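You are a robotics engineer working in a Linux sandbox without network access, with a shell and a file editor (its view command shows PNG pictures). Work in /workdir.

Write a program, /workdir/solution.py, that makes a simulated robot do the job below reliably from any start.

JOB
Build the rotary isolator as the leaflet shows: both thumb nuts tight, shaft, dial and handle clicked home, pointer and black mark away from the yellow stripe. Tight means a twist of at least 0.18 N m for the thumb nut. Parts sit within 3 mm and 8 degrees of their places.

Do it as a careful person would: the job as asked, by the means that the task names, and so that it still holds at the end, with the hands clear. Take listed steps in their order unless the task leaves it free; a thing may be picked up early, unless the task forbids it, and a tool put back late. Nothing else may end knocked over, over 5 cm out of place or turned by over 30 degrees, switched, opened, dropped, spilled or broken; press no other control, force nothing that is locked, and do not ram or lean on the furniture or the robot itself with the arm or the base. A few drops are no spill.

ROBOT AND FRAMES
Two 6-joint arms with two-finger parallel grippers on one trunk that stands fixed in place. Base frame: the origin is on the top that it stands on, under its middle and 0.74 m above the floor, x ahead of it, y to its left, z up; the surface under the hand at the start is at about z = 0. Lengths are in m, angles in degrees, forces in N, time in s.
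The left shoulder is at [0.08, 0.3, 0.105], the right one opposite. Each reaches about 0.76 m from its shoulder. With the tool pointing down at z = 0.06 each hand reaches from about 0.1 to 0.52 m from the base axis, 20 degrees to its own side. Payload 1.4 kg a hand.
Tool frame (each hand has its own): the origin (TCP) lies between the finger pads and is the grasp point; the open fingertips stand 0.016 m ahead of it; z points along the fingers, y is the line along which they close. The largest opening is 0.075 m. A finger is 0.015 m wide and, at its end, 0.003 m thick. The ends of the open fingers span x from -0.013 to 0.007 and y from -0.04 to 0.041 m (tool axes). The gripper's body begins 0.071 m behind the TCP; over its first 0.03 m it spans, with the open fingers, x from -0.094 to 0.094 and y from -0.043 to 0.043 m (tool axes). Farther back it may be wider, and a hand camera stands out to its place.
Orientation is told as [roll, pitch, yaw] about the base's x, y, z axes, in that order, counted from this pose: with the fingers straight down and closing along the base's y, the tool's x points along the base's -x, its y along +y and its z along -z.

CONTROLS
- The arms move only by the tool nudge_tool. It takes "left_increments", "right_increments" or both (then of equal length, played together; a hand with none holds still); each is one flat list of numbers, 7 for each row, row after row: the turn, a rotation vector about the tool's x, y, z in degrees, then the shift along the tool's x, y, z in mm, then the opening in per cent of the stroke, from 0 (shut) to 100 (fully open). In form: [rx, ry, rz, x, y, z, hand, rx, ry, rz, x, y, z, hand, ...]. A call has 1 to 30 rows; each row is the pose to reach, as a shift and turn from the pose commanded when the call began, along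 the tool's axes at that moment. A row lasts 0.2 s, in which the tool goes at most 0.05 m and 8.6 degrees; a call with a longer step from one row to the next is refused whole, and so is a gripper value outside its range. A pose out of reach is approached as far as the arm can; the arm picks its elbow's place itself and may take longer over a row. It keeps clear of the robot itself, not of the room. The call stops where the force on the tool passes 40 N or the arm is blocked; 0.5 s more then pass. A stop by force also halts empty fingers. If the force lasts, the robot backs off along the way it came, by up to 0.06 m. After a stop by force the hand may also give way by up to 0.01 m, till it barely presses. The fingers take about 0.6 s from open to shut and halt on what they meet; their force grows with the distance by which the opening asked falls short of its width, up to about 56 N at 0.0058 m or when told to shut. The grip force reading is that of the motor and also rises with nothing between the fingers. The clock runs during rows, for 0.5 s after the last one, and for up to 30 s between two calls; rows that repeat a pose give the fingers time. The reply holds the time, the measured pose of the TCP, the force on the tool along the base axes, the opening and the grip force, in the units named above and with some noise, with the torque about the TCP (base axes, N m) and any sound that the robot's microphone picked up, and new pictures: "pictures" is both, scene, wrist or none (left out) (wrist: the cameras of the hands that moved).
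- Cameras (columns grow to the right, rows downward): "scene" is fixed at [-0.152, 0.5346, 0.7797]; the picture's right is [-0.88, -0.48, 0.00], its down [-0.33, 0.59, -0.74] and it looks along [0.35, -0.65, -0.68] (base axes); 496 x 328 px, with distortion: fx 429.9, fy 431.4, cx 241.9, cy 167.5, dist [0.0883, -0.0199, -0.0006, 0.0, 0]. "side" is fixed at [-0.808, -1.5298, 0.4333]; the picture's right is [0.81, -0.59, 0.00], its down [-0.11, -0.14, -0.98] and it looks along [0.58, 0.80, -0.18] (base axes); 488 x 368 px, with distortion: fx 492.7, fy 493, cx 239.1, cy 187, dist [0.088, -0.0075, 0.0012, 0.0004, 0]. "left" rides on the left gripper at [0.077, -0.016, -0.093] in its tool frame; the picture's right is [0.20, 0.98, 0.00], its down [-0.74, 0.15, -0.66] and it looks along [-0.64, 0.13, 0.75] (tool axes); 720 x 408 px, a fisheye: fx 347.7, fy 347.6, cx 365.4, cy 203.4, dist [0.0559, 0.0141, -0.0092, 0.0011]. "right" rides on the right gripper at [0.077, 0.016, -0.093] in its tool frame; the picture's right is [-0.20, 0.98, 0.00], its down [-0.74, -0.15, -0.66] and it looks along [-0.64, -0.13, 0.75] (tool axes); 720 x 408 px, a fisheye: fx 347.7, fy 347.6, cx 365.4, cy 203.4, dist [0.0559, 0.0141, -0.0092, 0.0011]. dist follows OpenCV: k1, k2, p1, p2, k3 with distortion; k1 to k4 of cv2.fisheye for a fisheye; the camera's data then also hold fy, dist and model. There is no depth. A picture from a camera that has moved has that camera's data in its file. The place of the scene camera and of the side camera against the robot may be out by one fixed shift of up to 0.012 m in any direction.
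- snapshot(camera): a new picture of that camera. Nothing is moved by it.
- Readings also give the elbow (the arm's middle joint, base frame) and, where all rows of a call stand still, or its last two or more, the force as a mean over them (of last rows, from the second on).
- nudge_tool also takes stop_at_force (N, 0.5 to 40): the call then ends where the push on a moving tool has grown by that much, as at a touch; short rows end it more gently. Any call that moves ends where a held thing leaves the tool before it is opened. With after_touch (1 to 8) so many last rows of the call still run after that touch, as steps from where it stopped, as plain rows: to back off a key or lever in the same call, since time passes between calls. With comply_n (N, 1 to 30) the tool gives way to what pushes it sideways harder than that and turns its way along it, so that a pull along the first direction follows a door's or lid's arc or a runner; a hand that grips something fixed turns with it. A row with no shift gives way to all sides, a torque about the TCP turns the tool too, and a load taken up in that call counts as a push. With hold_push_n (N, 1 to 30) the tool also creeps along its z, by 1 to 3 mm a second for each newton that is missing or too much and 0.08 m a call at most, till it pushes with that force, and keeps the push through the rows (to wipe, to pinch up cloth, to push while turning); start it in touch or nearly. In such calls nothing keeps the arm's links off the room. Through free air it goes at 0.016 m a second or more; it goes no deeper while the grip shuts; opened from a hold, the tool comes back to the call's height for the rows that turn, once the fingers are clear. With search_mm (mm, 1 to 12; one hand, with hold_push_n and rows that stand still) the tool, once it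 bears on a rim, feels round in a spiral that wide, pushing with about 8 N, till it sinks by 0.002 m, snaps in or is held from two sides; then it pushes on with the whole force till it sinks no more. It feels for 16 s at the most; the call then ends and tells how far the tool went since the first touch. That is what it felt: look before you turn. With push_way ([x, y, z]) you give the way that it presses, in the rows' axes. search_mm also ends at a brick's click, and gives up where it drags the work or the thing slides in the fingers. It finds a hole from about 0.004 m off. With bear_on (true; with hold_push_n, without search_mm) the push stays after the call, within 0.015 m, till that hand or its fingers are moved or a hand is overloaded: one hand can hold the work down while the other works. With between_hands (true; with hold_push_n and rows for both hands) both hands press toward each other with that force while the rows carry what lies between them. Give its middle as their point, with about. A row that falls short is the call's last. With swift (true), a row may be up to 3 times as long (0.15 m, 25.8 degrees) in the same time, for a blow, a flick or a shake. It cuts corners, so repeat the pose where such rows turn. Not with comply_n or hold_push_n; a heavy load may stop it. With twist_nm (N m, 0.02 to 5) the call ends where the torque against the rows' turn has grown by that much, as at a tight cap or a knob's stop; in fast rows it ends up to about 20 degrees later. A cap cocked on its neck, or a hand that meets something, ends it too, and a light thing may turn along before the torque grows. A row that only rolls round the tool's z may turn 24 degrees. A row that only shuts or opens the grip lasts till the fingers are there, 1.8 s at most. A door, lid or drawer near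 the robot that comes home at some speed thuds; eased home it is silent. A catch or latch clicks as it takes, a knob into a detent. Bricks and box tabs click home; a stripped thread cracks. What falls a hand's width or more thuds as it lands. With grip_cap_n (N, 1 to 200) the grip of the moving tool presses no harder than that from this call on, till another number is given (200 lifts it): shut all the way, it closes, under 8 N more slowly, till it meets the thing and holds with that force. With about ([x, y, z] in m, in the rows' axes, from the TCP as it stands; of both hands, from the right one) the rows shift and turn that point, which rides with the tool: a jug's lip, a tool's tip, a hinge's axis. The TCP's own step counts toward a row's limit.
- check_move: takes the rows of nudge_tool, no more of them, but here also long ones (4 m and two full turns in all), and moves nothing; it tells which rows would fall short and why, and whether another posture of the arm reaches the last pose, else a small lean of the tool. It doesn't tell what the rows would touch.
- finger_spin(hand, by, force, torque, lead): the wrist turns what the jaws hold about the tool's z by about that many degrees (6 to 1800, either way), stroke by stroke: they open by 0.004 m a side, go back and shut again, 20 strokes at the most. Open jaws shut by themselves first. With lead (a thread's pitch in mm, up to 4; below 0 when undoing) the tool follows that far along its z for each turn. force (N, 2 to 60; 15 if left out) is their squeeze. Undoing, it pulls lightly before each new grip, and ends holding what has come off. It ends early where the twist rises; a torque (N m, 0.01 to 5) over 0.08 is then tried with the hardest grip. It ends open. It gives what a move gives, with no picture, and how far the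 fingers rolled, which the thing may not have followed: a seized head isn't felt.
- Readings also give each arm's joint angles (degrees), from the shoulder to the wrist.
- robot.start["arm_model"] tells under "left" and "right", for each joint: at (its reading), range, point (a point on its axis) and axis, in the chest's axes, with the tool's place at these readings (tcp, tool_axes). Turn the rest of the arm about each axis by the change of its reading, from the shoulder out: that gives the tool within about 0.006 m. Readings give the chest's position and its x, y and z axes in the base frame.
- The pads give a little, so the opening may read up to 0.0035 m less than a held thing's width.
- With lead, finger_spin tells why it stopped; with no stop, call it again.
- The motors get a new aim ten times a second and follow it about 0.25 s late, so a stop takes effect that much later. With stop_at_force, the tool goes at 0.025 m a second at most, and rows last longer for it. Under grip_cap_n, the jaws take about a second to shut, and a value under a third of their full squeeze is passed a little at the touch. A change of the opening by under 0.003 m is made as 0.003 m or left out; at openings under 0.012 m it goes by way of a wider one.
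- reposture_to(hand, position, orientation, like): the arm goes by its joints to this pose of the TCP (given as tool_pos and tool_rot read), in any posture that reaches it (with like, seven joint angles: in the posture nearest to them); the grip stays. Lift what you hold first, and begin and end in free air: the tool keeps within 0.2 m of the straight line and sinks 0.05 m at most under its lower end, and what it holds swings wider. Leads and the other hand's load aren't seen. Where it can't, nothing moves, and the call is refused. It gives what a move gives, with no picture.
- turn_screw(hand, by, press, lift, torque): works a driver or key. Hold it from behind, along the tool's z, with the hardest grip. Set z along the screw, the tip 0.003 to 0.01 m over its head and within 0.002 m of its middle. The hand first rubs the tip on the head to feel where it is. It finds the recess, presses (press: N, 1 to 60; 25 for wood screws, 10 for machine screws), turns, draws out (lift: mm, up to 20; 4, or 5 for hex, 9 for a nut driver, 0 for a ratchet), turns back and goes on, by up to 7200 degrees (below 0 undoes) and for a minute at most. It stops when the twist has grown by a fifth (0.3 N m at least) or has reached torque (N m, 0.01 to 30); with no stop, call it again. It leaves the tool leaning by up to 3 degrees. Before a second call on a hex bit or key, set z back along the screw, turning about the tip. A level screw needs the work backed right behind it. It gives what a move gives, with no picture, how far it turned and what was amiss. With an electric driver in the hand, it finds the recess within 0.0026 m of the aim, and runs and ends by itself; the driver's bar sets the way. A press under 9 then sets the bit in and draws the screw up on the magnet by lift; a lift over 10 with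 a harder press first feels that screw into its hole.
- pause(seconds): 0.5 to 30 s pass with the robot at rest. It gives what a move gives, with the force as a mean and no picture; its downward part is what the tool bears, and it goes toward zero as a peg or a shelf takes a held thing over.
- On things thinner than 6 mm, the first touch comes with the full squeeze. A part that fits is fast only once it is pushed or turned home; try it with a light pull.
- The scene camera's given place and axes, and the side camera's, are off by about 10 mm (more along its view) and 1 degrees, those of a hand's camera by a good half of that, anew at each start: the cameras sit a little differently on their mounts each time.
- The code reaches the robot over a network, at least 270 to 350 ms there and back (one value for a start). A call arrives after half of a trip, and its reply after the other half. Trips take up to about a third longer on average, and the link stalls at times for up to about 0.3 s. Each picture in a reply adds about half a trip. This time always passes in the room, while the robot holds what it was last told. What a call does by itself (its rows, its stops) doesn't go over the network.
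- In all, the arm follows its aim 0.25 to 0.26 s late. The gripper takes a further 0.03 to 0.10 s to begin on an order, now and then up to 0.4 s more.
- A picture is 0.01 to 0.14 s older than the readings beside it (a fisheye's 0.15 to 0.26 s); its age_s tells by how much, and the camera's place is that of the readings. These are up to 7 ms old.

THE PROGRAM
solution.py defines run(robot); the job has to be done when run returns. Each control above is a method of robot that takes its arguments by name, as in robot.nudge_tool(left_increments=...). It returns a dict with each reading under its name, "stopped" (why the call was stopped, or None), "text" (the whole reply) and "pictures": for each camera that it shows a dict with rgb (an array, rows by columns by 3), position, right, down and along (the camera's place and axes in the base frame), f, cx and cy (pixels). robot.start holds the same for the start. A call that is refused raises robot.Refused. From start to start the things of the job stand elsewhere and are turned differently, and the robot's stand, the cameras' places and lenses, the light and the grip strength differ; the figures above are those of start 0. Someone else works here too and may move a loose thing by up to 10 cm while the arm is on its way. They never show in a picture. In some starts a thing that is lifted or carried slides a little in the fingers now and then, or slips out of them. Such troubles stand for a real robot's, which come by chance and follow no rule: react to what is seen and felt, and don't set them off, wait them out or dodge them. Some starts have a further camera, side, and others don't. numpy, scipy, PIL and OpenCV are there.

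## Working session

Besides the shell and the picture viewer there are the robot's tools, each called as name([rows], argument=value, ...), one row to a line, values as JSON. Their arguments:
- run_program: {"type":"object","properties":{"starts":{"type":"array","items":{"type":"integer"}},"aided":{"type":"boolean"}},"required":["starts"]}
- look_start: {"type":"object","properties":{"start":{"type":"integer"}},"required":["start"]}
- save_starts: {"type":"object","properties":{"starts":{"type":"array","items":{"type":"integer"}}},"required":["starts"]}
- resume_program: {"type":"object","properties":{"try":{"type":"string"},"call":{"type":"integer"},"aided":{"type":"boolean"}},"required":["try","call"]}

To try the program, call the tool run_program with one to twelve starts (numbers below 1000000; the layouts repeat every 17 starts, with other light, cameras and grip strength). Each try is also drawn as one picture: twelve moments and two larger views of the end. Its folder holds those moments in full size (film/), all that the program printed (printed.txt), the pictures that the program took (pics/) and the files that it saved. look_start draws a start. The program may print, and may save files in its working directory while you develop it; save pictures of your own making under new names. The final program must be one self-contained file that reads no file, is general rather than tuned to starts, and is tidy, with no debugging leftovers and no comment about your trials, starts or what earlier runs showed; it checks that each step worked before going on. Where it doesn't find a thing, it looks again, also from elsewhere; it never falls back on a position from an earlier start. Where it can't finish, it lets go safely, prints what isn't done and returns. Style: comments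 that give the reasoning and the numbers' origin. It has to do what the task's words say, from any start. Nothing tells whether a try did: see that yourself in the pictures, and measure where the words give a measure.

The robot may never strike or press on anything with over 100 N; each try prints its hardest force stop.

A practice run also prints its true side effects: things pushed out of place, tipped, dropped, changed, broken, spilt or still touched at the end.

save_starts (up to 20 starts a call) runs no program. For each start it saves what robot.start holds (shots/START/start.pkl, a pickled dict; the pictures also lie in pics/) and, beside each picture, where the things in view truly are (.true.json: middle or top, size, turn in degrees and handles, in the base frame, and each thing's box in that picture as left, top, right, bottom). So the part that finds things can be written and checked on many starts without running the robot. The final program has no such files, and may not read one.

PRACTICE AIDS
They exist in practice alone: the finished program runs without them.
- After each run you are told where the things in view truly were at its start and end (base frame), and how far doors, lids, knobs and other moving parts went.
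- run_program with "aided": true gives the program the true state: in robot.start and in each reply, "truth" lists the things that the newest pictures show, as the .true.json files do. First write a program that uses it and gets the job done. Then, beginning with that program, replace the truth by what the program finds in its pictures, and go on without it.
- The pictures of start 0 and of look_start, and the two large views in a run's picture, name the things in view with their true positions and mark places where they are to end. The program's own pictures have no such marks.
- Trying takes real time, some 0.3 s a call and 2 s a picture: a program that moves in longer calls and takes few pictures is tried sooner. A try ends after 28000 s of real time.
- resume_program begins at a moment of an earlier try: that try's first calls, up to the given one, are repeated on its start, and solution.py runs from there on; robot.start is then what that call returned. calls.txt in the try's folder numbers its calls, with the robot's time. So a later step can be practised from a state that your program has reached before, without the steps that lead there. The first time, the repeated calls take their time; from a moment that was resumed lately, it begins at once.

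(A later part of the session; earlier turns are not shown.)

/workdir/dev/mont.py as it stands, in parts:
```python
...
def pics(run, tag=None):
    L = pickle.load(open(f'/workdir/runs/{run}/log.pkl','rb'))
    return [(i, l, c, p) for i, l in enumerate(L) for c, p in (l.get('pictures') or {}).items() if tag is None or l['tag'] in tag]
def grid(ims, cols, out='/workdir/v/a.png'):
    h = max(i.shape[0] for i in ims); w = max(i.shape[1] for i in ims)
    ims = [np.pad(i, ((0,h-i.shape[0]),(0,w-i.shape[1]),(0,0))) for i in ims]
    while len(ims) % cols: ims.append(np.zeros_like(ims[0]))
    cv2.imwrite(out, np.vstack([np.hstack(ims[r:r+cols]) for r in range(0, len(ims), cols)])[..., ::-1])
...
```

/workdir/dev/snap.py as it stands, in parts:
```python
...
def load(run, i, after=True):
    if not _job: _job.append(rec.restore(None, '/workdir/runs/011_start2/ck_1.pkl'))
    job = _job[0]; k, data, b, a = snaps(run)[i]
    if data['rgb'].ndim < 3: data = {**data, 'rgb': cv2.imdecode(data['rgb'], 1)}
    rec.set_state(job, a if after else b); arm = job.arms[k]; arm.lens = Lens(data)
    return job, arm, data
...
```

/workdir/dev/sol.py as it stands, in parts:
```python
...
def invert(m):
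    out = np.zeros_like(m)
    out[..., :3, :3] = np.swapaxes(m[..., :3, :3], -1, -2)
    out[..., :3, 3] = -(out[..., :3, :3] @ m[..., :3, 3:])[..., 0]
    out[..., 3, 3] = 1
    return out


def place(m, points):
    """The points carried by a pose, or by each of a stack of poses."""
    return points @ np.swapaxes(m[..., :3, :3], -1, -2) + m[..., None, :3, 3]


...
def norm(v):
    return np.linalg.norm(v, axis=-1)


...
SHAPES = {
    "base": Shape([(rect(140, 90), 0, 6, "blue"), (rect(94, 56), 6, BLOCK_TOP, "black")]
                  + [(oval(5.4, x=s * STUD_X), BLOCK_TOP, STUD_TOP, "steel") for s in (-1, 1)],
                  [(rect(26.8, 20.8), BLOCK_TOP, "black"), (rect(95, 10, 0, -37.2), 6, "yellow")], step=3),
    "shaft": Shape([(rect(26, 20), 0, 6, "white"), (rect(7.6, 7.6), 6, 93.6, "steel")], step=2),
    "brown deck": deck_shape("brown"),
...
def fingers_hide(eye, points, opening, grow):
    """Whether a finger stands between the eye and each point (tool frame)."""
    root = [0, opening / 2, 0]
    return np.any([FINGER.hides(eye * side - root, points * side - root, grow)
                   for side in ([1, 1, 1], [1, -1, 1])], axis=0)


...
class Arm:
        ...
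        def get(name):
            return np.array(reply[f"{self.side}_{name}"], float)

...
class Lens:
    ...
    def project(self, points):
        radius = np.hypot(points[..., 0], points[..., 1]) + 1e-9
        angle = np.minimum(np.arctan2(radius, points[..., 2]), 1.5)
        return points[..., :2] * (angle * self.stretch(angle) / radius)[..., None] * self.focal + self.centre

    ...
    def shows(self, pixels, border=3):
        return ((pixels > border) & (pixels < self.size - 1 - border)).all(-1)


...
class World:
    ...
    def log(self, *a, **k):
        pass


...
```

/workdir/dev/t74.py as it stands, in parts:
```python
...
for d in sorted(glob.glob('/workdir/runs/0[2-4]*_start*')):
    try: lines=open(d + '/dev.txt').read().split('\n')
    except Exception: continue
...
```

run_program(starts=[139,140,141,142,143,144,145,146,147,149,150], aided=true)

```text
start 139: the program ran to its end; ended at 667 s after 302 calls; force stops 0; side effects: none; picture: runs/053_start139/film.png
truly, at the start (base frame, m): contact deck middle [0.252, 0.109, 0.008], turned 168.0 degrees; contact bridge middle [0.267, -0.383, 0.005], turned 16.0 degrees; switch cam middle [0.388, -0.121, 0.006], turned -89.0 degrees; contact deck middle [0.447, 0.103, 0.008], turned 4.0 degrees; contact bridge middle [0.138, -0.369, 0.005], turned -13.0 degrees; switch cam middle [0.241, -0.496, 0.006], turned 90.0 degrees; contact deck middle [0.359, -0.037, 0.008], turned -74.0 degrees; contact bridge middle [0.361, -0.554, 0.005], turned -39.0 degrees; switch cam middle [0.313, -0.554, 0.006], turned -150.0 degrees; end plate middle [0.075, -0.128, 0.007], turned -77.0 degrees; square shaft middle [0.184, -0.198, 0.047], turned -66.0 degrees; thumb nut middle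 [0.382, -0.278, 0.007], turned -2.0 degrees; thumb nut middle [0.347, -0.636, 0.007], turned 129.0 degrees; dial plate middle [0.185, -0.569, 0.012], turned 7.0 degrees; switch handle middle [0.314, -0.494, 0.015], turned 8.0 degrees; isolator base middle [0.295, -0.2, 0.042], turned -90.0 degrees
truly, at the end (base frame, m): contact deck middle [0.288, 0.036, 0.008], turned 138.0 degrees; contact bridge middle [0.285, -0.34, 0.005], turned 38.0 degrees; switch cam middle [0.462, -0.192, 0.01], turned 11.0 degrees; contact deck middle [0.447, 0.103, 0.008], turned 4.0 degrees; contact bridge middle [0.138, -0.369, 0.005], turned -13.0 degrees; switch cam middle [0.299, -0.387, 0.006], turned 117.0 degrees; contact deck middle [0.399, -0.026, 0.008], turned -68.0 degrees; contact bridge middle [0.377, -0.449, 0.005], turned -10.0 degrees; switch cam middle [0.389, -0.473, 0.009], turned 77.0 degrees; end plate middle [0.075, -0.128, 0.007], turned -77.0 degrees; square shaft middle [0.184, -0.198, 0.047], turned -66.0 degrees; thumb nut middle [0.349, -0.207, 0.008], turned -24.0 degrees; thumb nut middle [0.407, -0.415, 0.012], turned 153.0 degrees; dial plate middle [0.196, -0.542, 0.016], turned 2.0 degrees; switch handle middle [0.336, -0.386, 0.015], turned -30.0 degrees; leaflet middle [0.58, -0.193, 0.133], turned -84.0 degrees
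nut:ok nut:ok cam:ok cam:ok hand:ok dial:LOST cam:ok grey:ok brid:ok brow:ok brid:ok cam:side hand:ok cam:ok cam:side nut:side nut:ok
done 0 cpu 61 wall 907 MB 363

start 140: the program ran to its end; ended at 553 s after 245 calls; force stops 0; side effects: none; picture: runs/053_start140/film.png
truly, at the start (base frame, m): contact deck middle [0.149, -0.038, 0.008], turned -141.0 degrees; contact bridge middle [0.121, -0.393, 0.005], turned -1.0 degrees; switch cam middle [0.43, -0.431, 0.006], turned -167.0 degrees; contact deck middle [0.344, 0.195, 0.008], turned -132.0 degrees; contact bridge middle [0.242, -0.48, 0.005], turned 31.0 degrees; switch cam middle [0.28, -0.589, 0.006], turned 100.0 degrees; contact deck middle [0.131, 0.085, 0.008], turned -8.0 degrees; contact bridge middle [0.424, -0.125, 0.005], turned 38.0 degrees; switch cam middle [0.145, -0.171, 0.006], turned 62.0 degrees; end plate middle [0.313, 0.072, 0.007], turned 85.0 degrees; square shaft middle [0.33, -0.025, 0.047], turned -71.0 degrees; thumb nut middle [0.413, -0.288, 0.007], turned 68.0 degrees; thumb nut middle [0.229, -0.365, 0.007], turned 178.0 degrees; dial plate middle [0.157, -0.291, 0.012], turned -117.0 degrees; switch handle middle [0.354, -0.474, 0.015], turned -157.0 degrees; leaflet middle [0.578, -0.18, 0.133], turned -90.0 degrees
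truly, at the end (base frame, m): contact deck middle [0.149, -0.038, 0.008], turned -141.0 degrees; contact bridge middle [0.121, -0.393, 0.005], turned -1.0 degrees; switch cam middle [0.42, -0.289, 0.006], turned -141.0 degrees; contact deck middle [0.344, 0.195, 0.008], turned -132.0 degrees; contact bridge middle [0.278, -0.444, 0.005], turned 42.0 degrees; switch cam middle [0.309, -0.543, 0.006], turned 117.0 degrees; contact deck middle [0.131, 0.085, 0.008], turned -8.0 degrees; contact bridge middle [0.424, -0.125, 0.005], turned 38.0 degrees; switch cam middle [0.278, -0.143, 0.022], turned 85.0 degrees; end plate middle [0.313, 0.04, 0.007], turned 85.0 degrees; square shaft middle [0.33, -0.025, 0.047], turned -71.0 degrees; thumb nut middle [0.388, -0.266, 0.007], turned 49.0 degrees; thumb nut middle [0.305, -0.35, 0.007], turned 155.0 degrees; dial plate middle [0.157, -0.291, 0.012], turned -117.0 degrees; switch handle middle [0.329, -0.303, 0.014], turned -34.0 degrees; isolator base middle [0.295, -0.15, 0.042], turned -90.0 degrees
hand:ok nut:ok nut:ok cam:ok cam:LOST cam:ok brid:ok end :ok cam:ok nut:ok nut:ok hand:LOST
done 0 cpu 56 wall 785 MB 334

start 141: the program ran to its end; ended at 643 s after 293 calls; force stops 0; side effects: none; picture: runs/053_start141/film.png
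truly, at the start (base frame, m): contact deck middle [0.15, -0.089, 0.008], turned 151.0 degrees; contact bridge middle [0.143, -0.006, 0.005], turned 143.0 degrees; switch cam middle [0.351, -0.289, 0.006], turned 178.0 degrees; contact deck middle [0.374, 0.076, 0.008], turned -75.0 degrees; contact bridge middle [0.235, -0.436, 0.005], turned 67.0 degrees; switch cam middle [0.27, -0.337, 0.006], turned -112.0 degrees; contact deck middle [0.401, 0.294, 0.008], turned 133.0 degrees; contact bridge middle [0.17, -0.299, 0.005], turned 45.0 degrees; switch cam middle [0.436, -0.185, 0.006], turned -119.0 degrees; end plate middle [0.27, 0.194, 0.007], turned 173.0 degrees; square shaft middle [0.332, -0.01, 0.047], turned -62.0 degrees; thumb nut middle [0.408, -0.399, 0.007], turned -84.0 degrees; thumb nut middle [0.39, -0.493, 0.007], turned 71.0 degrees; dial plate middle [0.276, -0.274, 0.012], turned -104.0 degrees; switch handle middle [0.205, -0.531, 0.015], turned 13.0 degrees; isolator base middle [0.295, -0.15, 0.042], turned -90.0 degrees
truly, at the end (base frame, m): contact deck middle [0.151, -0.09, 0.008], turned 164.0 degrees; contact bridge middle [0.143, -0.006, 0.005], turned 143.0 degrees; switch cam middle [0.35, -0.213, 0.009], turned 109.0 degrees; contact deck middle [0.387, -0.029, 0.008], turned -97.0 degrees; contact bridge middle [0.235, -0.436, 0.005], turned 67.0 degrees; switch cam middle [0.351, -0.157, 0.006], turned -153.0 degrees; contact deck middle [0.401, 0.294, 0.008], turned 133.0 degrees; contact bridge middle [0.17, -0.299, 0.005], turned 45.0 degrees; switch cam middle [0.37, -0.236, 0.006], turned 172.0 degrees; end plate middle [0.27, 0.194, 0.007], turned 173.0 degrees; square shaft middle [0.333, 0.024, 0.009], turned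 105.0 degrees; thumb nut middle [0.392, -0.305, 0.007], turned -94.0 degrees; thumb nut middle [0.42, -0.348, 0.007], turned 96.0 degrees; dial plate middle [0.381, -0.171, 0.012], turned -75.0 degrees; switch handle middle [0.255, -0.499, 0.015], turned 41.0 degrees; isolator base middle [0.295, -0.15, 0.042], turned -90.0 degrees
hand:ok cam:ok cam:ok nut:ok dial:ok nut:ok cam:LOST shaf:side blac:ok brow:ok cam:ok dial:ok nut:ok hand:ok nut:ok cam:side
done 0 cpu 63 wall 881 MB 315

start 142: the program ran to its end; ended at 585 s after 257 calls; force stops 0; side effects: none; picture: runs/053_start142/film.png
truly, at the start (base frame, m): contact deck middle [0.17, -0.049, 0.008], turned 17.0 degrees; contact bridge middle [0.359, -0.495, 0.005], turned -152.0 degrees; switch cam middle [0.327, -0.345, 0.006], turned 53.0 degrees; contact deck middle [0.325, 0.041, 0.008], turned 4.0 degrees; contact bridge middle [0.249, -0.406, 0.005], turned -77.0 degrees; switch cam middle [0.377, -0.307, 0.006], turned -57.0 degrees; contact deck middle [0.288, 0.223, 0.008], turned 46.0 degrees; contact bridge middle [0.394, -0.261, 0.005], turned 150.0 degrees; switch cam middle [0.193, -0.348, 0.006], turned -136.0 degrees; end plate middle [0.157, 0.103, 0.007], turned -162.0 degrees; square shaft middle [0.306, -0.038, 0.047], turned -123.0 degrees; thumb nut middle [0.165, -0.42, 0.007], turned 23.0 degrees; thumb nut middle [0.384, -0.194, 0.007], turned -82.0 degrees; dial plate middle [0.148, -0.207, 0.012], turned 132.0 degrees; switch handle middle [0.14, -0.494, 0.015], turned -40.0 degrees; leaflet middle [0.567, -0.254, 0.133], turned -86.0 degrees
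truly, at the end (base frame, m): contact deck middle [0.211, -0.058, 0.008], turned -12.0 degrees; contact bridge middle [0.359, -0.495, 0.005], turned -152.0 degrees; switch cam middle [0.347, -0.292, 0.009], turned -45.0 degrees; contact deck middle [0.325, 0.041, 0.008], turned 4.0 degrees; contact bridge middle [0.249, -0.406, 0.005], turned -77.0 degrees; switch cam middle [0.411, -0.249, 0.006], turned -178.0 degrees; contact deck middle [0.288, 0.223, 0.008], turned 46.0 degrees; contact bridge middle [0.394, -0.26, 0.005], turned 149.0 degrees; switch cam middle [0.265, -0.283, 0.009], turned 158.0 degrees; end plate middle [0.188, 0.068, 0.007], turned -155.0 degrees; square shaft middle [0.306, -0.038, 0.047], turned -123.0 degrees; thumb nut middle [0.31, -0.287, 0.007], turned -159.0 degrees; thumb nut middle [0.362, -0.189, 0.007], turned -81.0 degrees; dial plate middle [0.148, -0.207, 0.012], turned 132.0 degrees; switch handle middle [0.294, -0.48, 0.014], turned 136.0 degrees; leaflet middle [0.567, -0.254, 0.133], turned -86.0 degrees
nut:ok cam:ok cam:side nut:ok hand:ok cam:side brow:ok end :ok cam:side hand:LOST nut:ok nut:ok cam:ok
done 0 cpu 64 wall 851 MB 329

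start 143: the program ran to its end; ended at 601 s after 285 calls; force stops 0; side effects: none; picture: runs/053_start143/film.png
truly, at the start (base frame, m): contact deck middle [0.527, 0.104, 0.008], turned 105.0 degrees; contact bridge middle [0.211, -0.32, 0.005], turned -127.0 degrees; switch cam middle [0.188, 0.0, 0.006], turned 91.0 degrees; contact deck middle [0.388, 0.139, 0.008], turned -75.0 degrees; contact bridge middle [0.286, -0.261, 0.005], turned 107.0 degrees; switch cam middle [0.34, -0.566, 0.006], turned -112.0 degrees; contact deck middle [0.232, 0.194, 0.008], turned -117.0 degrees; contact bridge middle [0.148, -0.492, 0.005], turned 71.0 degrees; switch cam middle [0.2, -0.178, 0.006], turned -55.0 degrees; end plate middle [0.387, 0.017, 0.007], turned -49.0 degrees; square shaft middle [0.243, -0.041, 0.047], turned -63.0 degrees; thumb nut middle [0.342, -0.494, 0.007], turned -170.0 degrees; thumb nut middle [0.357, -0.403, 0.007], turned 139.0 degrees; dial plate middle [0.165, -0.082, 0.012], turned -125.0 degrees; switch handle middle [0.226, -0.42, 0.015], turned -74.0 degrees; leaflet middle [0.585, -0.227, 0.133], turned -99.0 degrees
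truly, at the end (base frame, m): contact deck middle [0.527, 0.104, 0.008], turned 105.0 degrees; contact bridge middle [0.211, -0.32, 0.005], turned -127.0 degrees; switch cam middle [0.132, 0.107, 0.006], turned -171.0 degrees; contact deck middle [0.387, 0.098, 0.008], turned -91.0 degrees; contact bridge middle [0.286, -0.261, 0.005], turned 107.0 degrees; switch cam middle [0.392, -0.348, 0.006], turned -69.0 degrees; contact deck middle [0.232, 0.194, 0.008], turned -117.0 degrees; contact bridge middle [0.197, -0.459, 0.005], turned 96.0 degrees; switch cam middle [0.202, -0.178, 0.006], turned 21.0 degrees; end plate middle [0.375, 0.004, 0.007], turned -35.0 degrees; square shaft middle [0.243, -0.041, 0.047], turned -63.0 degrees; thumb nut middle [0.355, -0.299, 0.012], turned 153.0 degrees; thumb nut middle [0.351, -0.23, 0.007], turned 107.0 degrees; dial plate middle [0.236, -0.14, 0.016], turned -137.0 degrees; switch handle middle [0.329, -0.319, 0.015], turned -71.0 degrees; isolator base middle [0.295, -0.15, 0.042], turned -90.0 degrees
dial:LOST cam:ok nut:ok cam:ok hand:ok nut:ok blac:ok brid:ok end :ok hand:ok cam:ok cam:ok nut:side nut:ok cam:ok
done 0 cpu 61 wall 827 MB 349

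start 144: the program ran to its end; ended at 613 s after 274 calls; force stops 0; side effects: none; picture: runs/053_start144/film.png
truly, at the start (base frame, m): contact deck middle [0.175, 0.112, 0.008], turned -40.0 degrees; contact bridge middle [0.136, -0.456, 0.005], turned 64.0 degrees; switch cam middle [0.232, -0.48, 0.006], turned -7.0 degrees; contact deck middle [0.344, 0.061, 0.008], turned -32.0 degrees; contact bridge middle [0.413, -0.357, 0.005], turned 131.0 degrees; switch cam middle [0.202, -0.202, 0.006], turned -48.0 degrees; contact deck middle [0.309, 0.207, 0.008], turned 92.0 degrees; contact bridge middle [0.233, -0.28, 0.005], turned 18.0 degrees; switch cam middle [0.142, -0.214, 0.006], turned 173.0 degrees; end plate middle [0.12, -0.035, 0.007], turned -138.0 degrees; square shaft middle [0.249, 0.002, 0.047], turned -93.0 degrees; thumb nut middle [0.223, -0.531, 0.007], turned 78.0 degrees; thumb nut middle [0.411, -0.121, 0.007], turned 45.0 degrees; dial plate middle [0.263, -0.343, 0.012], turned 84.0 degrees; switch handle middle [0.395, -0.432, 0.015], turned 86.0 degrees; isolator base middle [0.295, -0.15, 0.042], turned -90.0 degrees
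truly, at the end (base frame, m): contact deck middle [0.175, 0.112, 0.008], turned -40.0 degrees; contact bridge middle [0.153, -0.444, 0.005], turned 72.0 degrees; switch cam middle [0.311, -0.394, 0.019], turned 25.0 degrees; contact deck middle [0.353, 0.017, 0.008], turned -44.0 degrees; contact bridge middle [0.413, -0.357, 0.005], turned 131.0 degrees; switch cam middle [0.285, -0.163, 0.022], turned -129.0 degrees; contact deck middle [0.309, 0.207, 0.008], turned 92.0 degrees; contact bridge middle [0.233, -0.28, 0.005], turned 18.0 degrees; switch cam middle [0.229, -0.107, 0.006], turned 164.0 degrees; end plate middle [0.12, -0.035, 0.007], turned -138.0 degrees; square shaft middle [0.28, -0.061, 0.047], turned -93.0 degrees; thumb nut middle [0.315, -0.402, 0.007], turned 64.0 degrees; thumb nut middle [0.362, -0.14, 0.012], turned -11.0 degrees; dial plate middle [0.28, -0.318, 0.012], turned 111.0 degrees; switch handle middle [0.35, -0.323, 0.014], turned 8.0 degrees; isolator base middle [0.295, -0.15, 0.042], turned -90.0 degrees
nut:ok nut:ok dial:ok hand:ok cam:ok cam:LOST brid:ok shaf:ok blac:ok dial:ok hand:LOST nut:LOST nut:side cam:ok
done 0 cpu 65 wall 884 MB 359

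start 145: the program ran to its end; ended at 499 s after 227 calls; force stops 0; side effects: none; picture: runs/053_start145/film.png
truly, at the start (base frame, m): contact deck middle [0.378, -0.006, 0.008], turned 10.0 degrees; contact bridge middle [0.399, -0.145, 0.005], turned 129.0 degrees; switch cam middle [0.411, -0.376, 0.006], turned 174.0 degrees; contact deck middle [0.17, -0.11, 0.008], turned -134.0 degrees; contact bridge middle [0.399, -0.309, 0.005], turned 66.0 degrees; switch cam middle [0.263, -0.406, 0.006], turned -73.0 degrees; contact deck middle [0.143, 0.059, 0.008], turned 89.0 degrees; contact bridge middle [0.242, -0.355, 0.005], turned -106.0 degrees; switch cam middle [0.349, -0.441, 0.006], turned -99.0 degrees; end plate middle [0.302, 0.209, 0.007], turned 140.0 degrees; square shaft middle [0.277, -0.025, 0.047], turned -114.0 degrees; thumb nut middle [0.335, -0.332, 0.007], turned -24.0 degrees; thumb nut middle [0.306, -0.554, 0.007], turned -122.0 degrees; dial plate middle [0.186, -0.422, 0.012], turned 101.0 degrees; switch handle middle [0.151, -0.281, 0.015], turned -119.0 degrees; isolator base middle [0.295, -0.15, 0.042], turned -90.0 degrees
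truly, at the end (base frame, m): contact deck middle [0.378, -0.006, 0.008], turned 10.0 degrees; contact bridge middle [0.399, -0.145, 0.005], turned 129.0 degrees; switch cam middle [0.4, -0.331, 0.009], turned -141.0 degrees; contact deck middle [0.225, -0.12, 0.013], turned -112.0 degrees; contact bridge middle [0.399, -0.309, 0.005], turned 66.0 degrees; switch cam middle [0.318, -0.32, 0.006], turned -67.0 degrees; contact deck middle [0.179, 0.03, 0.008], turned 60.0 degrees; contact bridge middle [0.242, -0.355, 0.005], turned -106.0 degrees; switch cam middle [0.358, -0.264, 0.006], turned -92.0 degrees; end plate middle [0.302, 0.209, 0.007], turned 140.0 degrees; square shaft middle [0.277, -0.025, 0.047], turned -114.0 degrees; thumb nut middle [0.337, -0.242, 0.007], turned -44.0 degrees; thumb nut middle [0.392, -0.365, 0.007], turned -89.0 degrees; dial plate middle [0.308, -0.366, 0.012], turned 135.0 degrees; switch handle middle [0.151, -0.281, 0.015], turned -119.0 degrees; isolator base middle [0.295, -0.15, 0.042], turned -90.0 degrees
cam:side nut:ok cam:ok nut:ok cam:ok dial:ok blac:ok grey:ok nut:ok cam:ok cam:ok nut:ok dial:ok
done 0 cpu 52 wall 769 MB 316

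start 146: the program ran to its end; ended at 586 s after 274 calls; force stops 0; side effects: none; picture: runs/053_start146/film.png
truly, at the start (base frame, m): contact deck middle [0.042, 0.156, 0.008], turned 161.0 degrees; contact bridge middle [0.211, -0.403, 0.005], turned 53.0 degrees; switch cam middle [0.184, 0.013, 0.006], turned 94.0 degrees; contact deck middle [0.103, -0.097, 0.008], turned -4.0 degrees; contact bridge middle [0.025, -0.501, 0.005], turned -116.0 degrees; switch cam middle [0.397, -0.194, 0.006], turned 88.0 degrees; contact deck middle [0.317, 0.008, 0.008], turned -52.0 degrees; contact bridge middle [0.327, -0.442, 0.005], turned 144.0 degrees; switch cam middle [0.209, -0.342, 0.006], turned 98.0 degrees; end plate middle [0.373, 0.123, 0.007], turned -157.0 degrees; square shaft middle [0.326, -0.118, 0.047], turned -77.0 degrees; thumb nut middle [0.144, -0.229, 0.007], turned -54.0 degrees; thumb nut middle [0.319, -0.328, 0.007], turned 153.0 degrees; dial plate middle [0.236, -0.273, 0.012], turned 74.0 degrees; switch handle middle [0.13, -0.375, 0.015], turned 80.0 degrees; leaflet middle [0.532, -0.154, 0.133], turned -93.0 degrees
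truly, at the end (base frame, m): contact deck middle [0.067, 0.118, 0.008], turned 176.0 degrees; contact bridge middle [0.211, -0.403, 0.005], turned 53.0 degrees; switch cam middle [0.234, -0.059, 0.006], turned 91.0 degrees; contact deck middle [0.103, -0.097, 0.008], turned -4.0 degrees; contact bridge middle [0.11, -0.475, 0.005], turned -96.0 degrees; switch cam middle [0.327, -0.117, 0.006], turned 88.0 degrees; contact deck middle [0.317, 0.008, 0.008], turned -52.0 degrees; contact bridge middle [0.327, -0.442, 0.005], turned 144.0 degrees; switch cam middle [0.273, -0.239, 0.006], turned -67.0 degrees; end plate middle [0.373, 0.123, 0.007], turned -157.0 degrees; square shaft middle [0.213, -0.09, 0.016], turned 24.0 degrees; thumb nut middle [0.175, -0.198, 0.012], turned 129.0 degrees; thumb nut middle [0.341, -0.353, 0.012], turned 131.0 degrees; dial plate middle [0.279, -0.29, 0.012], turned 105.0 degrees; switch handle middle [0.217, -0.379, 0.021], turned -175.0 degrees; leaflet middle [0.532, -0.154, 0.133], turned -93.0 degrees
nut:ok nut:side hand:LOST cam:ok dial:ok cam:ok brow:ok shaf:side brid:ok dial:ok nut:side cam:ok cam:ok
done 0 cpu 72 wall 838 MB 361

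start 147: the program ran to its end; ended at 611 s after 260 calls; force stops 0; side effects: none; picture: runs/053_start147/film.png
truly, at the start (base frame, m): contact deck middle [0.159, -0.047, 0.008], turned 29.0 degrees; contact bridge middle [0.349, -0.307, 0.005], turned 81.0 degrees; switch cam middle [0.136, -0.505, 0.006], turned -77.0 degrees; contact deck middle [0.113, 0.09, 0.008], turned 167.0 degrees; contact bridge middle [0.073, -0.171, 0.005], turned -80.0 degrees; switch cam middle [0.395, -0.145, 0.006], turned -80.0 degrees; contact deck middle [0.261, 0.245, 0.008], turned 37.0 degrees; contact bridge middle [0.397, -0.227, 0.005], turned -76.0 degrees; switch cam middle [0.316, -0.02, 0.006], turned 118.0 degrees; end plate middle [0.391, 0.148, 0.007], turned -13.0 degrees; square shaft middle [0.362, -0.046, 0.047], turned -104.0 degrees; thumb nut middle [0.328, -0.509, 0.007], turned 3.0 degrees; thumb nut middle [0.385, -0.316, 0.007], turned 180.0 degrees; dial plate middle [0.182, -0.353, 0.012], turned -8.0 degrees; switch handle middle [0.256, -0.346, 0.015], turned -140.0 degrees; leaflet middle [0.561, -0.16, 0.133], turned -90.0 degrees
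truly, at the end (base frame, m): contact deck middle [0.204, -0.064, 0.008], turned -11.0 degrees; contact bridge middle [0.349, -0.307, 0.005], turned 81.0 degrees; switch cam middle [0.186, -0.509, 0.006], turned -79.0 degrees; contact deck middle [0.113, 0.09, 0.008], turned 167.0 degrees; contact bridge middle [0.073, -0.171, 0.005], turned -80.0 degrees; switch cam middle [0.312, -0.143, 0.022], turned -80.0 degrees; contact deck middle [0.261, 0.245, 0.008], turned 37.0 degrees; contact bridge middle [0.397, -0.202, 0.005], turned -75.0 degrees; switch cam middle [0.341, -0.039, 0.008], turned 108.0 degrees; end plate middle [0.391, 0.148, 0.007], turned -13.0 degrees; square shaft middle [0.362, -0.046, 0.047], turned -104.0 degrees; thumb nut middle [0.365, -0.429, 0.007], turned 10.0 degrees; thumb nut middle [0.354, -0.234, 0.007], turned 178.0 degrees; dial plate middle [0.272, -0.289, 0.016], turned -35.0 degrees; switch handle middle [0.427, -0.214, 0.015], turned -23.0 degrees; leaflet middle [0.561, -0.16, 0.133], turned -90.0 degrees
nut:ok dial:ok cam:ok cam:ok nut:ok hand:ok brid:ok brow:ok nut:ok cam:LOST nut:ok cam:LOST dial:ok hand:ok
done 0 cpu 65 wall 851 MB 351

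start 149: the program ran to its end; ended at 524 s after 224 calls; force stops 0; side effects: none; picture: runs/053_start149/film.png
truly, at the start (base frame, m): contact deck middle [0.344, -0.036, 0.008], turned 107.0 degrees; contact bridge middle [0.258, -0.41, 0.005], turned -18.0 degrees; switch cam middle [0.27, -0.486, 0.006], turned 150.0 degrees; contact deck middle [0.422, 0.131, 0.008], turned 97.0 degrees; contact bridge middle [0.134, -0.344, 0.005], turned -58.0 degrees; switch cam middle [0.181, -0.273, 0.006], turned -82.0 degrees; contact deck middle [0.258, 0.111, 0.008], turned -34.0 degrees; contact bridge middle [0.264, -0.311, 0.005], turned -115.0 degrees; switch cam middle [0.249, -0.363, 0.006], turned -82.0 degrees; end plate middle [0.135, -0.179, 0.007], turned -75.0 degrees; square shaft middle [0.276, -0.088, 0.047], turned -83.0 degrees; thumb nut middle [0.319, -0.604, 0.007], turned 18.0 degrees; thumb nut middle [0.306, -0.34, 0.007], turned -89.0 degrees; dial plate middle [0.412, -0.147, 0.012], turned -94.0 degrees; switch handle middle [0.157, -0.538, 0.015], turned 40.0 degrees; isolator base middle [0.295, -0.2, 0.042], turned -90.0 degrees
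truly, at the end (base frame, m): contact deck middle [0.351, -0.019, 0.008], turned 107.0 degrees; contact bridge middle [0.331, -0.344, 0.005], turned 10.0 degrees; switch cam middle [0.289, -0.471, 0.006], turned 158.0 degrees; contact deck middle [0.422, 0.131, 0.008], turned 97.0 degrees; contact bridge middle [0.134, -0.344, 0.005], turned -58.0 degrees; switch cam middle [0.211, -0.24, 0.006], turned -124.0 degrees; contact deck middle [0.258, 0.111, 0.008], turned -34.0 degrees; contact bridge middle [0.264, -0.311, 0.005], turned -115.0 degrees; switch cam middle [0.257, -0.351, 0.006], turned -68.0 degrees; end plate middle [0.252, -0.181, 0.016], turned -90.0 degrees; square shaft middle [0.412, -0.051, 0.007], turned 32.0 degrees; thumb nut middle [0.388, -0.471, 0.007], turned 45.0 degrees; thumb nut middle [0.424, -0.278, 0.012], turned -127.0 degrees; dial plate middle [0.357, -0.153, 0.016], turned -126.0 degrees; switch handle middle [0.212, -0.5, 0.015], turned 75.0 degrees; isolator base middle [0.295, -0.2, 0.042], turned -90.0 degrees
cam:ok nut:ok nut:side cam:ok hand:ok dial:LOST cam:ok brow:ok brid:ok end :LOST shaf:side
done 0 cpu 57 wall 779 MB 360

start 150: the program ran to its end; ended at 628 s after 282 calls; force stops 0; side effects: none; picture: runs/053_start150/film.png
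truly, at the start (base frame, m): contact deck middle [0.122, 0.148, 0.008], turned -103.0 degrees; contact bridge middle [0.3, -0.46, 0.005], turned -68.0 degrees; switch cam middle [0.169, -0.543, 0.006], turned -92.0 degrees; contact deck middle [0.264, 0.05, 0.008], turned 44.0 degrees; contact bridge middle [0.184, -0.181, 0.005], turned 85.0 degrees; switch cam middle [0.156, -0.11, 0.006], turned -178.0 degrees; contact deck middle [0.418, 0.167, 0.008], turned 17.0 degrees; contact bridge middle [0.337, -0.548, 0.005], turned 0.0 degrees; switch cam middle [0.111, -0.432, 0.006], turned -8.0 degrees; end plate middle [0.41, -0.111, 0.007], turned -104.0 degrees; square shaft middle [0.202, -0.059, 0.047], turned -79.0 degrees; thumb nut middle [0.35, -0.399, 0.007], turned 68.0 degrees; thumb nut middle [0.281, -0.602, 0.007], turned -55.0 degrees; dial plate middle [0.304, -0.285, 0.012], turned 91.0 degrees; switch handle middle [0.408, -0.221, 0.015], turned 121.0 degrees; isolator base middle [0.295, -0.15, 0.042], turned -90.0 degrees
truly, at the end (base frame, m): contact deck middle [0.122, 0.148, 0.008], turned -103.0 degrees; contact bridge middle [0.3, -0.46, 0.005], turned -68.0 degrees; switch cam middle [0.303, -0.562, 0.006], turned -89.0 degrees; contact deck middle [0.268, 0.03, 0.008], turned 32.0 degrees; contact bridge middle [0.232, -0.156, 0.005], turned 88.0 degrees; switch cam middle [0.222, -0.091, 0.006], turned 150.0 degrees; contact deck middle [0.418, 0.167, 0.008], turned 17.0 degrees; contact bridge middle [0.378, -0.435, 0.005], turned 23.0 degrees; switch cam middle [0.173, -0.487, 0.006], turned -26.0 degrees; end plate middle [0.41, -0.111, 0.007], turned -104.0 degrees; square shaft middle [0.375, -0.209, 0.009], turned -88.0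 degrees; thumb nut middle [0.356, -0.307, 0.007], turned 43.0 degrees; thumb nut middle [0.281, -0.602, 0.007], turned -55.0 degrees; dial plate middle [0.304, -0.259, 0.012], turned 118.0 degrees; switch handle middle [0.466, -0.285, 0.014], turned 165.0 degrees; isolator base middle [0.295, -0.15, 0.042], turned -90.0 degrees
cam:ok nut:ok cam:ok cam:ok dial:ok hand:ok brid:ok shaf:side blac:ok brid:ok hand:LOST cam:ok nut:ok dial:ok
done 0 cpu 64 wall 889 MB 370
```

```bash
cd /workdir; cp dev/final_051.py solution.py; cd dev; export OMP_NUM_THREADS=1; cat > t84.py <<'E'
"""crops of dropped parts, by the truth"""
import glob, pickle, sys, snap, mont, rec
from sol import *
NAMES = {'cam': 'cam', 'nut': 'nut', 'dial': 'dial', 'handle': 'handle', 'end': 'end plate', 'brown': 'deck', 'black': 'deck', 'grey': 'deck', 'bridge': 'bridge', 'shaft': 'shaft'}
cases = []
for d in sorted(glob.glob('/workdir/runs/053_*')):
    run = d.split('/')[-1]; log = pickle.load(open(d + '/log.pkl', 'rb')); pics = []; calls = {}
    for l in open(d + '/dev.txt'):
        w = l.split()
        if l.startswith('PIC'): calls[int(w[1])] = int(w[3]); pics.append(int(w[1]))
        if l.startswith('DROP'): pics = []; at = np.array(l[l.index('[') + 1:l.index(']')].split(), float)
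        if l.startswith('RESULT'):
            state = next(x for x in w if x in ('ok', 'side', 'LOST')); c = []
            for i in pics:
                t = log[calls[i]][2].get('truth'); t = t['things'] if isinstance(t, dict) else t or []
                c += [(np.array(x['centre']) * 1000, x['yaw']) for x in t if NAMES[w[2]] in x['name']]
            before = set()
            for e in log[:calls[pics[0]] - 12] if pics else []:
                t = e[2].get('truth'); t = t['things'] if isinstance(t, dict) else t or []
                before |= {tuple(np.round(np.array(x['centre']) * 1000)) for x in t if NAMES[w[2]] in x['name']}
            c = [x for x in c if tuple(np.round(x[0])) not in before] or c
            if c:
                p, yaw = min(c, key=lambda x: norm((x[0] - at)[:2]))
                cases.append(dict(run=run, n=int(w[1]), kind=' '.join(w[2:w.index(state)]), state=state, pics=pics, true=p, yaw=yaw, at=at, line=l.strip()))
            else: print('no truth', run, l.strip())
pickle.dump(cases, open('/tmp/cases.pkl', 'wb'))
Z = {'cam': 6, 'nut': 7, 'dial': 12, 'handle': 15, 'end plate': 7, 'bridge': 5, 'shaft': 47}
for k, c in enumerate(cases):
    if c['state'] == 'LOST' or c['state'] == 'ok' and abs(c['true'][2] - Z.get(c['kind'], 8)) > 0.7 or c['state'] == 'side' and c['kind'] != 'shaft' and abs(c['true'][2] - {'cam': 9, 'nut': 12, 'bridge': 5}[c['kind']]) > 1.1:
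        print(k, c['run'][4:], c['line'][7:], c['true'], c['pics'])
E
python t84.py; cat mont.py; sed -n 1,149p src/b_shapes.py
```

```text
5 start139 6 dial LOST [ 214. -535.   38.] 45  0.9 [ 196. -542.   16.] [40, 41, 42, 43, 44, 45, 46, 47]
7 start139 8 grey deck ok [ 344. -147.   97.] 55 [ 353. -116.    8.] 0.76 0.66 [345. -98.  13.] [52, 53, 54, 55, 56, 57]
16 start139 17 nut ok [ 346. -225.   59.] 93 [ 354. -228.    7.] 0.81 0.69 [ 349. -207.    8.] [92]
21 start140 5 cam LOST [ 296. -149.  117.] 46  0.72 [ 278. -143.   22.] [41, 42, 43, 44, 45, 46, 47, 48]
28 start140 12 handle LOST [ 389. -280.   72.] 79  0.76 [ 329. -303.   14.] [74, 75, 76, 77, 78]
35 start141 7 cam LOST [ 297. -241.   92.] 49  0.73 [ 312. -255.    6.] [44, 45, 46, 47, 48, 49, 50, 51]
47 start142 3 cam side [ 336. -310.   72.] 32 [ 369. -344.    9.] 0.76 0.69 [ 367. -313.    6.] [31, 32, 33, 34]
54 start142 10 handle LOST [ 265. -440.   57.] 66  0.75 [ 294. -480.   14.] [61, 62, 63, 64, 65, 66, 67, 68]
58 start143 1 dial LOST [ 288. -149.  122.] 23  0.9 [ 239. -151.   16.] [18, 19, 20, 21, 22, 23, 24, 25]
64 start143 7 black deck ok [420.  50.  53.] 49 [419.  69.   8.] 0.78 0.73 [393.  84.  16.] [48, 49, 50, 51]
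77 start144 5 cam ok [ 312. -388.   61.] 37 [ 173. -138.    5.] 0.74 0.76 [ 311. -394.   19.] [35, 36, 37, 38, 39]
78 start144 6 cam LOST [ 282. -168.  105.] 45  0.73 [ 285. -163.   22.] [40, 41, 42, 43, 44, 45, 46, 47]
83 start144 11 handle LOST [ 391. -351.   51.] 70  0.68 [ 350. -323.   14.] [65, 66, 67, 68, 69, 70, 71, 72]
84 start144 12 nut LOST [ 381. -146.   50.] 78  0.8 [ 384. -127.    7.] [73, 74, 75, 76, 77, 78, 79, 80]
93 start145 7 black deck ok [ 248. -129.   99.] 50 [ 236. -116.    8.] 0.7 0.7 [ 225. -120.   13.] [46, 47, 48, 49, 50, 51, 52]
102 start146 3 handle LOST [ 181. -376.   43.] 32  0.77 [ 217. -378.   21.] [27, 28, 29, 30, 31, 32, 33, 34]
122 start147 10 cam LOST [316. -84.  83.] 63  0.81 [341. -39.   8.] [58, 59, 60, 61, 62, 63, 64, 65]
124 start147 12 cam LOST [ 298. -156.  109.] 75  0.86 [ 312. -143.   22.] [70, 71, 72, 73, 74, 75, 76, 77]
125 start147 13 dial ok [ 248. -284.   75.] 80 [ 266. -293.   12.] 0.88 0.77 [ 274. -287.   16.] [78, 79, 80, 81, 82]
132 start149 6 dial LOST [ 295. -201.  117.] 47  0.89 [ 357. -153.   16.] [42, 43, 44, 45, 46, 47, 48, 49]
136 start149 10 end plate LOST [ 269. -185.  125.] 71  0.76 [ 252. -181.   16.] [66, 67, 68, 69, 70, 71, 72, 73]
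148 start150 11 handle LOST [ 373. -207.   54.] 71  0.65 [ 466. -285.   14.] [66, 67, 68, 69, 70, 71, 72, 73, 74, 75, 76, 77, 78]
import pickle, sys, cv2, numpy as np
def pics(run, tag=None):
    L = pickle.load(open(f'/workdir/runs/{run}/log.pkl','rb'))
    return [(i, l, c, p) for i, l in enumerate(L) for c, p in (l.get('pictures') or {}).items() if tag is None or l['tag'] in tag]
def grid(ims, cols, out='/workdir/v/a.png'):
    h = max(i.shape[0] for i in ims); w = max(i.shape[1] for i in ims)
    ims = [np.pad(i, ((0,h-i.shape[0]),(0,w-i.shape[1]),(0,0))) for i in ims]
    while len(ims) % cols: ims.append(np.zeros_like(ims[0]))
    cv2.imwrite(out, np.vstack([np.hstack(ims[r:r+cols]) for r in range(0, len(ims), cols)])[..., ::-1])
if __name__ == '__main__':
    P = pics(sys.argv[1], sys.argv[2].split(','))
    grid([p['rgb'][::-1, ::-1] for _, _, _, p in P], 2)


# --------------------------------------------------------------------------- shapes

class Solids:
    """A union of convex solids, each the hull of its corners."""

    def __init__(self, corner_sets):
        self.corner_sets = [np.asarray(c, float) for c in corner_sets]
        planes = [np.unique(ConvexHull(c).equations.round(6), axis=0) for c in self.corner_sets]
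        self.first = np.cumsum([0] + [len(p) for p in planes[:-1]])
        self.normals, self.offsets = np.vstack(planes)[:, :3], np.vstack(planes)[:, 3]
        self.corners = np.vstack(self.corner_sets)
        self.middle = (self.corners.min(0) + self.corners.max(0)) / 2
        self.radius = norm(self.corners - self.middle).max()

    def distance(self, points):
        """Distance to the nearest solid, below 0 inside; near edges it errs on the small side."""
        above = (points @ self.normals.T + self.offsets).astype(np.float32)
        return np.maximum.reduceat(above, self.first, axis=-1).min(-1)

    def hides(self, eye, points, grow=-0.1):
        """Whether the line from the eye to each point runs through a solid."""
        rate = (points - eye) @ self.normals.T
        rate[rate == 0] = 1e-12
        cut = (grow - self.offsets - self.normals @ eye) / rate
        enters = np.maximum.reduceat(np.where(rate < 0, cut, 0), self.first, axis=1)
        leaves = np.minimum.reduceat(np.where(rate > 0, cut, 1), self.first, axis=1)
        return ((enters < leaves) & (enters < 1) & (leaves > 0)).any(1)


def rect(width, depth, x=0.0, y=0.0):
    return np.array([[-width, -depth], [width, -depth], [width, depth], [-width, depth]]) / 2 + [x, y]


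def oval(width, depth=None, x=0.0, y=0.0, sides=16):
    a = np.arange(sides) * 2 * np.pi / sides
    return np.c_[np.cos(a) * width / 2 + x, np.sin(a) * (depth or width) / 2 + y]


def raised(outline, *heights):
    return np.vstack([np.c_[outline, np.full(len(outline), z)] for z in heights])


def outward(outline):
    side = np.roll(outline, -1, 0) - outline
    return np.c_[side[:, 1], -side[:, 0], np.zeros(len(side))] / norm(side)[:, None]


def inset(outline, points):
    """How far each point lies inside a convex outline, seen from above."""
    normals = outward(outline)[:, :2]
    return ((normals * outline).sum(1) - points[:, :2] @ normals.T).min(1)


def along(a, b, step):
    n = max(1, int(norm(b - a) / step + 0.437))
    return a + (np.arange(n)[:, None] + 0.5) / n * (b - a)


class Shape(Solids):
    """A part as upright prisms (outline, foot, top, colour) with flat marks (outline, height,
    colour) on their upper faces; a mark without colour is a hole.  It is sampled into edge
    points, which a pose is fitted to, and into coloured skin points, which tell parts apart."""

    def __init__(self, prisms, marks=(), step=2.5, holes_below=()):
        super().__init__([raised(outline, foot, top) for outline, foot, top, _ in prisms])
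        self.sample_edges(prisms, marks, holes_below, step)
        self.sample_skin(prisms, marks, holes_below, step)
        _, one_per_cell = np.unique((self.points / 4).round(), axis=0, return_index=True)
        self.hull_points = self.points[one_per_cell]
        self.top = self.corners[:, 2].max()
        wider = (self.corners[:, None, :2] + oval(16, sides=8)).reshape(-1, 2)
        wider = wider[ConvexHull(wider).vertices]
        self.ring = raised(np.vstack([along(a, b, 4) for a, b in zip(wider, np.roll(wider, 1, 0))]), 0)

    def sample_edges(self, prisms, marks, holes_below, step):
        lines = []                                  # from, to, the normals of the two faces
        for outline, foot, top, _ in prisms:
            low, high, normals = raised(outline, foot), raised(outline, top), outward(outline)
            for i in range(len(outline)):
                lines += [(high[i - 1], high[i], UP, normals[i - 1]),
                          (low[i - 1], low[i], -UP, normals[i - 1]),
                          (low[i], high[i], normals[i - 1], normals[i])]
        for outline, z, side in [m[:2] + (UP,) for m in marks] + [h + (-UP,) for h in holes_below]:
            ring = raised(outline, z)
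            lines += [(ring[i - 1], ring[i], side, side) for i in range(len(ring))]
        rows = [(p, (b - a) / norm(b - a), n1, n2) for a, b, n1, n2 in lines for p in along(a, b, step)]
        points, ways, n1, n2 = map(np.array, zip(*rows))
        # An edge of a prism is none of the part where a neighbour covers it or carries its face on.
        one, other, both = (self.distance(points + 0.1 * v) < 0 for v in (n1 - n2, n2 - n1, n1 + n2))
        keep = ~((one != other) & ~both | one & other & both) | (n1 == n2).all(1)
        self.points, self.ways, self.faces = points[keep], ways[keep], (n1[keep], n2[keep])
        self.rounded = ((n1 * n2).sum(1) > 0.8)[keep] & (np.abs(self.ways[:, 2]) > 0.5)

    def sample_skin(self, prisms, marks, holes_below, step):
        def fill(outline, z, pitch, margin):
            low, high = outline.min(0), outline.max(0)
            xs, ys = (along(low[k:k + 1], high[k:k + 1], pitch)[:, 0] for k in (0, 1))
            grid = raised(np.array(list(itertools.product(xs, ys))), z)
            return grid[inset(outline, grid) > margin]

        patches = []                                # points, normal, colour, whether it is a mark
        for outline, foot, top, colour in prisms:
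            patches += [(fill(outline, top, 2 * step, 0.7), UP, colour, False),
                        (fill(outline, foot, 2 * step, 0.7), -UP, colour, False)]
            heights = along(np.array([foot]), np.array([top]), 2 * step)[:, 0]
            for i, normal in enumerate(outward(outline)):
                side = along(outline[i], outline[(i + 1) % len(outline)], 2 * step)
                patches.append((raised(side, *heights), normal, colour, False))
        rows = []
        for points, normal, colour, _ in patches:
            bare = self.distance(points + 0.1 * normal) > 0
            for outline, z, *_ in list(marks) + list(holes_below):
                bare &= (np.abs(points[:, 2] - z) > 1) | (inset(outline, points) < -0.7)
            rows += [(p, normal, colour, False) for p in points[bare]]
        for outline, z, colour in marks:
            if colour:
                pitch = max(1.5, np.ptp(outline, axis=0).prod() ** 0.5 / 4)
                rows += [(p, UP, colour, True) for p in fill(outline, z, pitch, 0.6)]
        self.skin, self.skin_normals, self.skin_colours, self.marked = map(np.array, zip(*rows))

    def edges_seen_from(self, eye):
        """Edge points in view; the seams of a rounded side count only as its outline."""
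        one, other = (((eye - self.points) * n).sum(1) > 0 for n in self.faces)
        index = np.flatnonzero(np.where(self.rounded, one != other, one | other))
        return index[~self.hides(eye, self.points[index])]

    def skin_seen_from(self, eye):
        sight = eye - self.skin
        index = np.flatnonzero((sight * self.skin_normals).sum(1) > 0.3 * norm(sight))
        return index[~self.hides(eye, self.skin[index])]


# Each part's origin is the middle of its foot; its -y side faces the yellow stripe when it is
# built in.  The sizes were measured in close pictures of the parts.
STUD_X, STUD_TOP, BLOCK_TOP = 38.0, 83.0, 16.0
DECK_HEIGHT, DECK_FLOOR, SLOT_Y, RIM, BRIDGE_SIDE = 16.0, 4.0, -20.0, 3.0, 9.0


def rolled(angle):
    """Pose of a bridge that has rolled about its length, against one upright on the same floor."""
    half = BRIDGE_SIDE / 2
    return shift(z=half * (abs(np.cos(angle)) + abs(np.sin(angle)))) @ pose((angle, 0, 0)) @ shift(z=-half)


def fallen_shaft(quarter):
    """Pose of the shaft lying along +x, on its tip and the long or (turned a quarter) short edge of its foot."""
    half = 13 if quarter else 10
```

```bash
cd /workdir/dev; export OMP_NUM_THREADS=1; cat > t85.py <<'E'
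import pickle, sys, snap, mont
from sol import *
cases = pickle.load(open('/tmp/cases.pkl', 'rb'))
def crop(c, size=120, rank=0):
    best = []
    for i in c['pics']:
        job, arm, data = snap.load(c['run'], i); cam = arm.tool @ arm.mount
        p = place(invert(cam), c['true'][None]); px = arm.lens.project(p)
        if p[0, 2] > 0 and arm.lens.shows(px, 25)[0] and not fingers_hide(arm.mount[:3, 3], place(arm.mount, p), arm.opening, 8)[0]:
            r = int((SHAPES[c['kind']].radius * 1.5 + 8) * 348 / norm(p)[0]); u, v = px[0].astype(int)
            im = np.pad(data['rgb'], ((300, 300), (300, 300), (0, 0)))[v + 300 - r:v + 300 + r, u + 300 - r:u + 300 + r][::-1, ::-1]
            best.append((norm(p)[0], i, cv2.resize(im, (size, size), interpolation=cv2.INTER_CUBIC)))
    best.sort(key=lambda b: b[0])
    return best[min(rank, len(best) - 1)][1:] if best else (-1, np.zeros((size, size, 3), np.uint8))
if __name__ == '__main__':
    ks = [int(k) for k in sys.argv[1].split(',')] if sys.argv[1][0].isdigit() else [k for k, c in enumerate(cases) if c['kind'] in sys.argv[1].split(',') and c['state'] != 'LOST']
    size = int(sys.argv[2]); ims = []
    for k in ks:
        i, im = crop(cases[k], size); im = np.ascontiguousarray(im); cv2.putText(im, f"{k} {cases[k]['state']}", (2, 12), 0, 0.45, (255, 0, 0), 1); ims.append(im)
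    mont.grid(ims, 1400 // size)
E
python t85.py 5,7,16,21,28,35,54,58,64,77,78,83,84,93,102,122,124,125,132,136,148 200; cp ../v/a.png ../v/b.png; python t85.py cam,nut,handle 100
```

```text
(no output)
```

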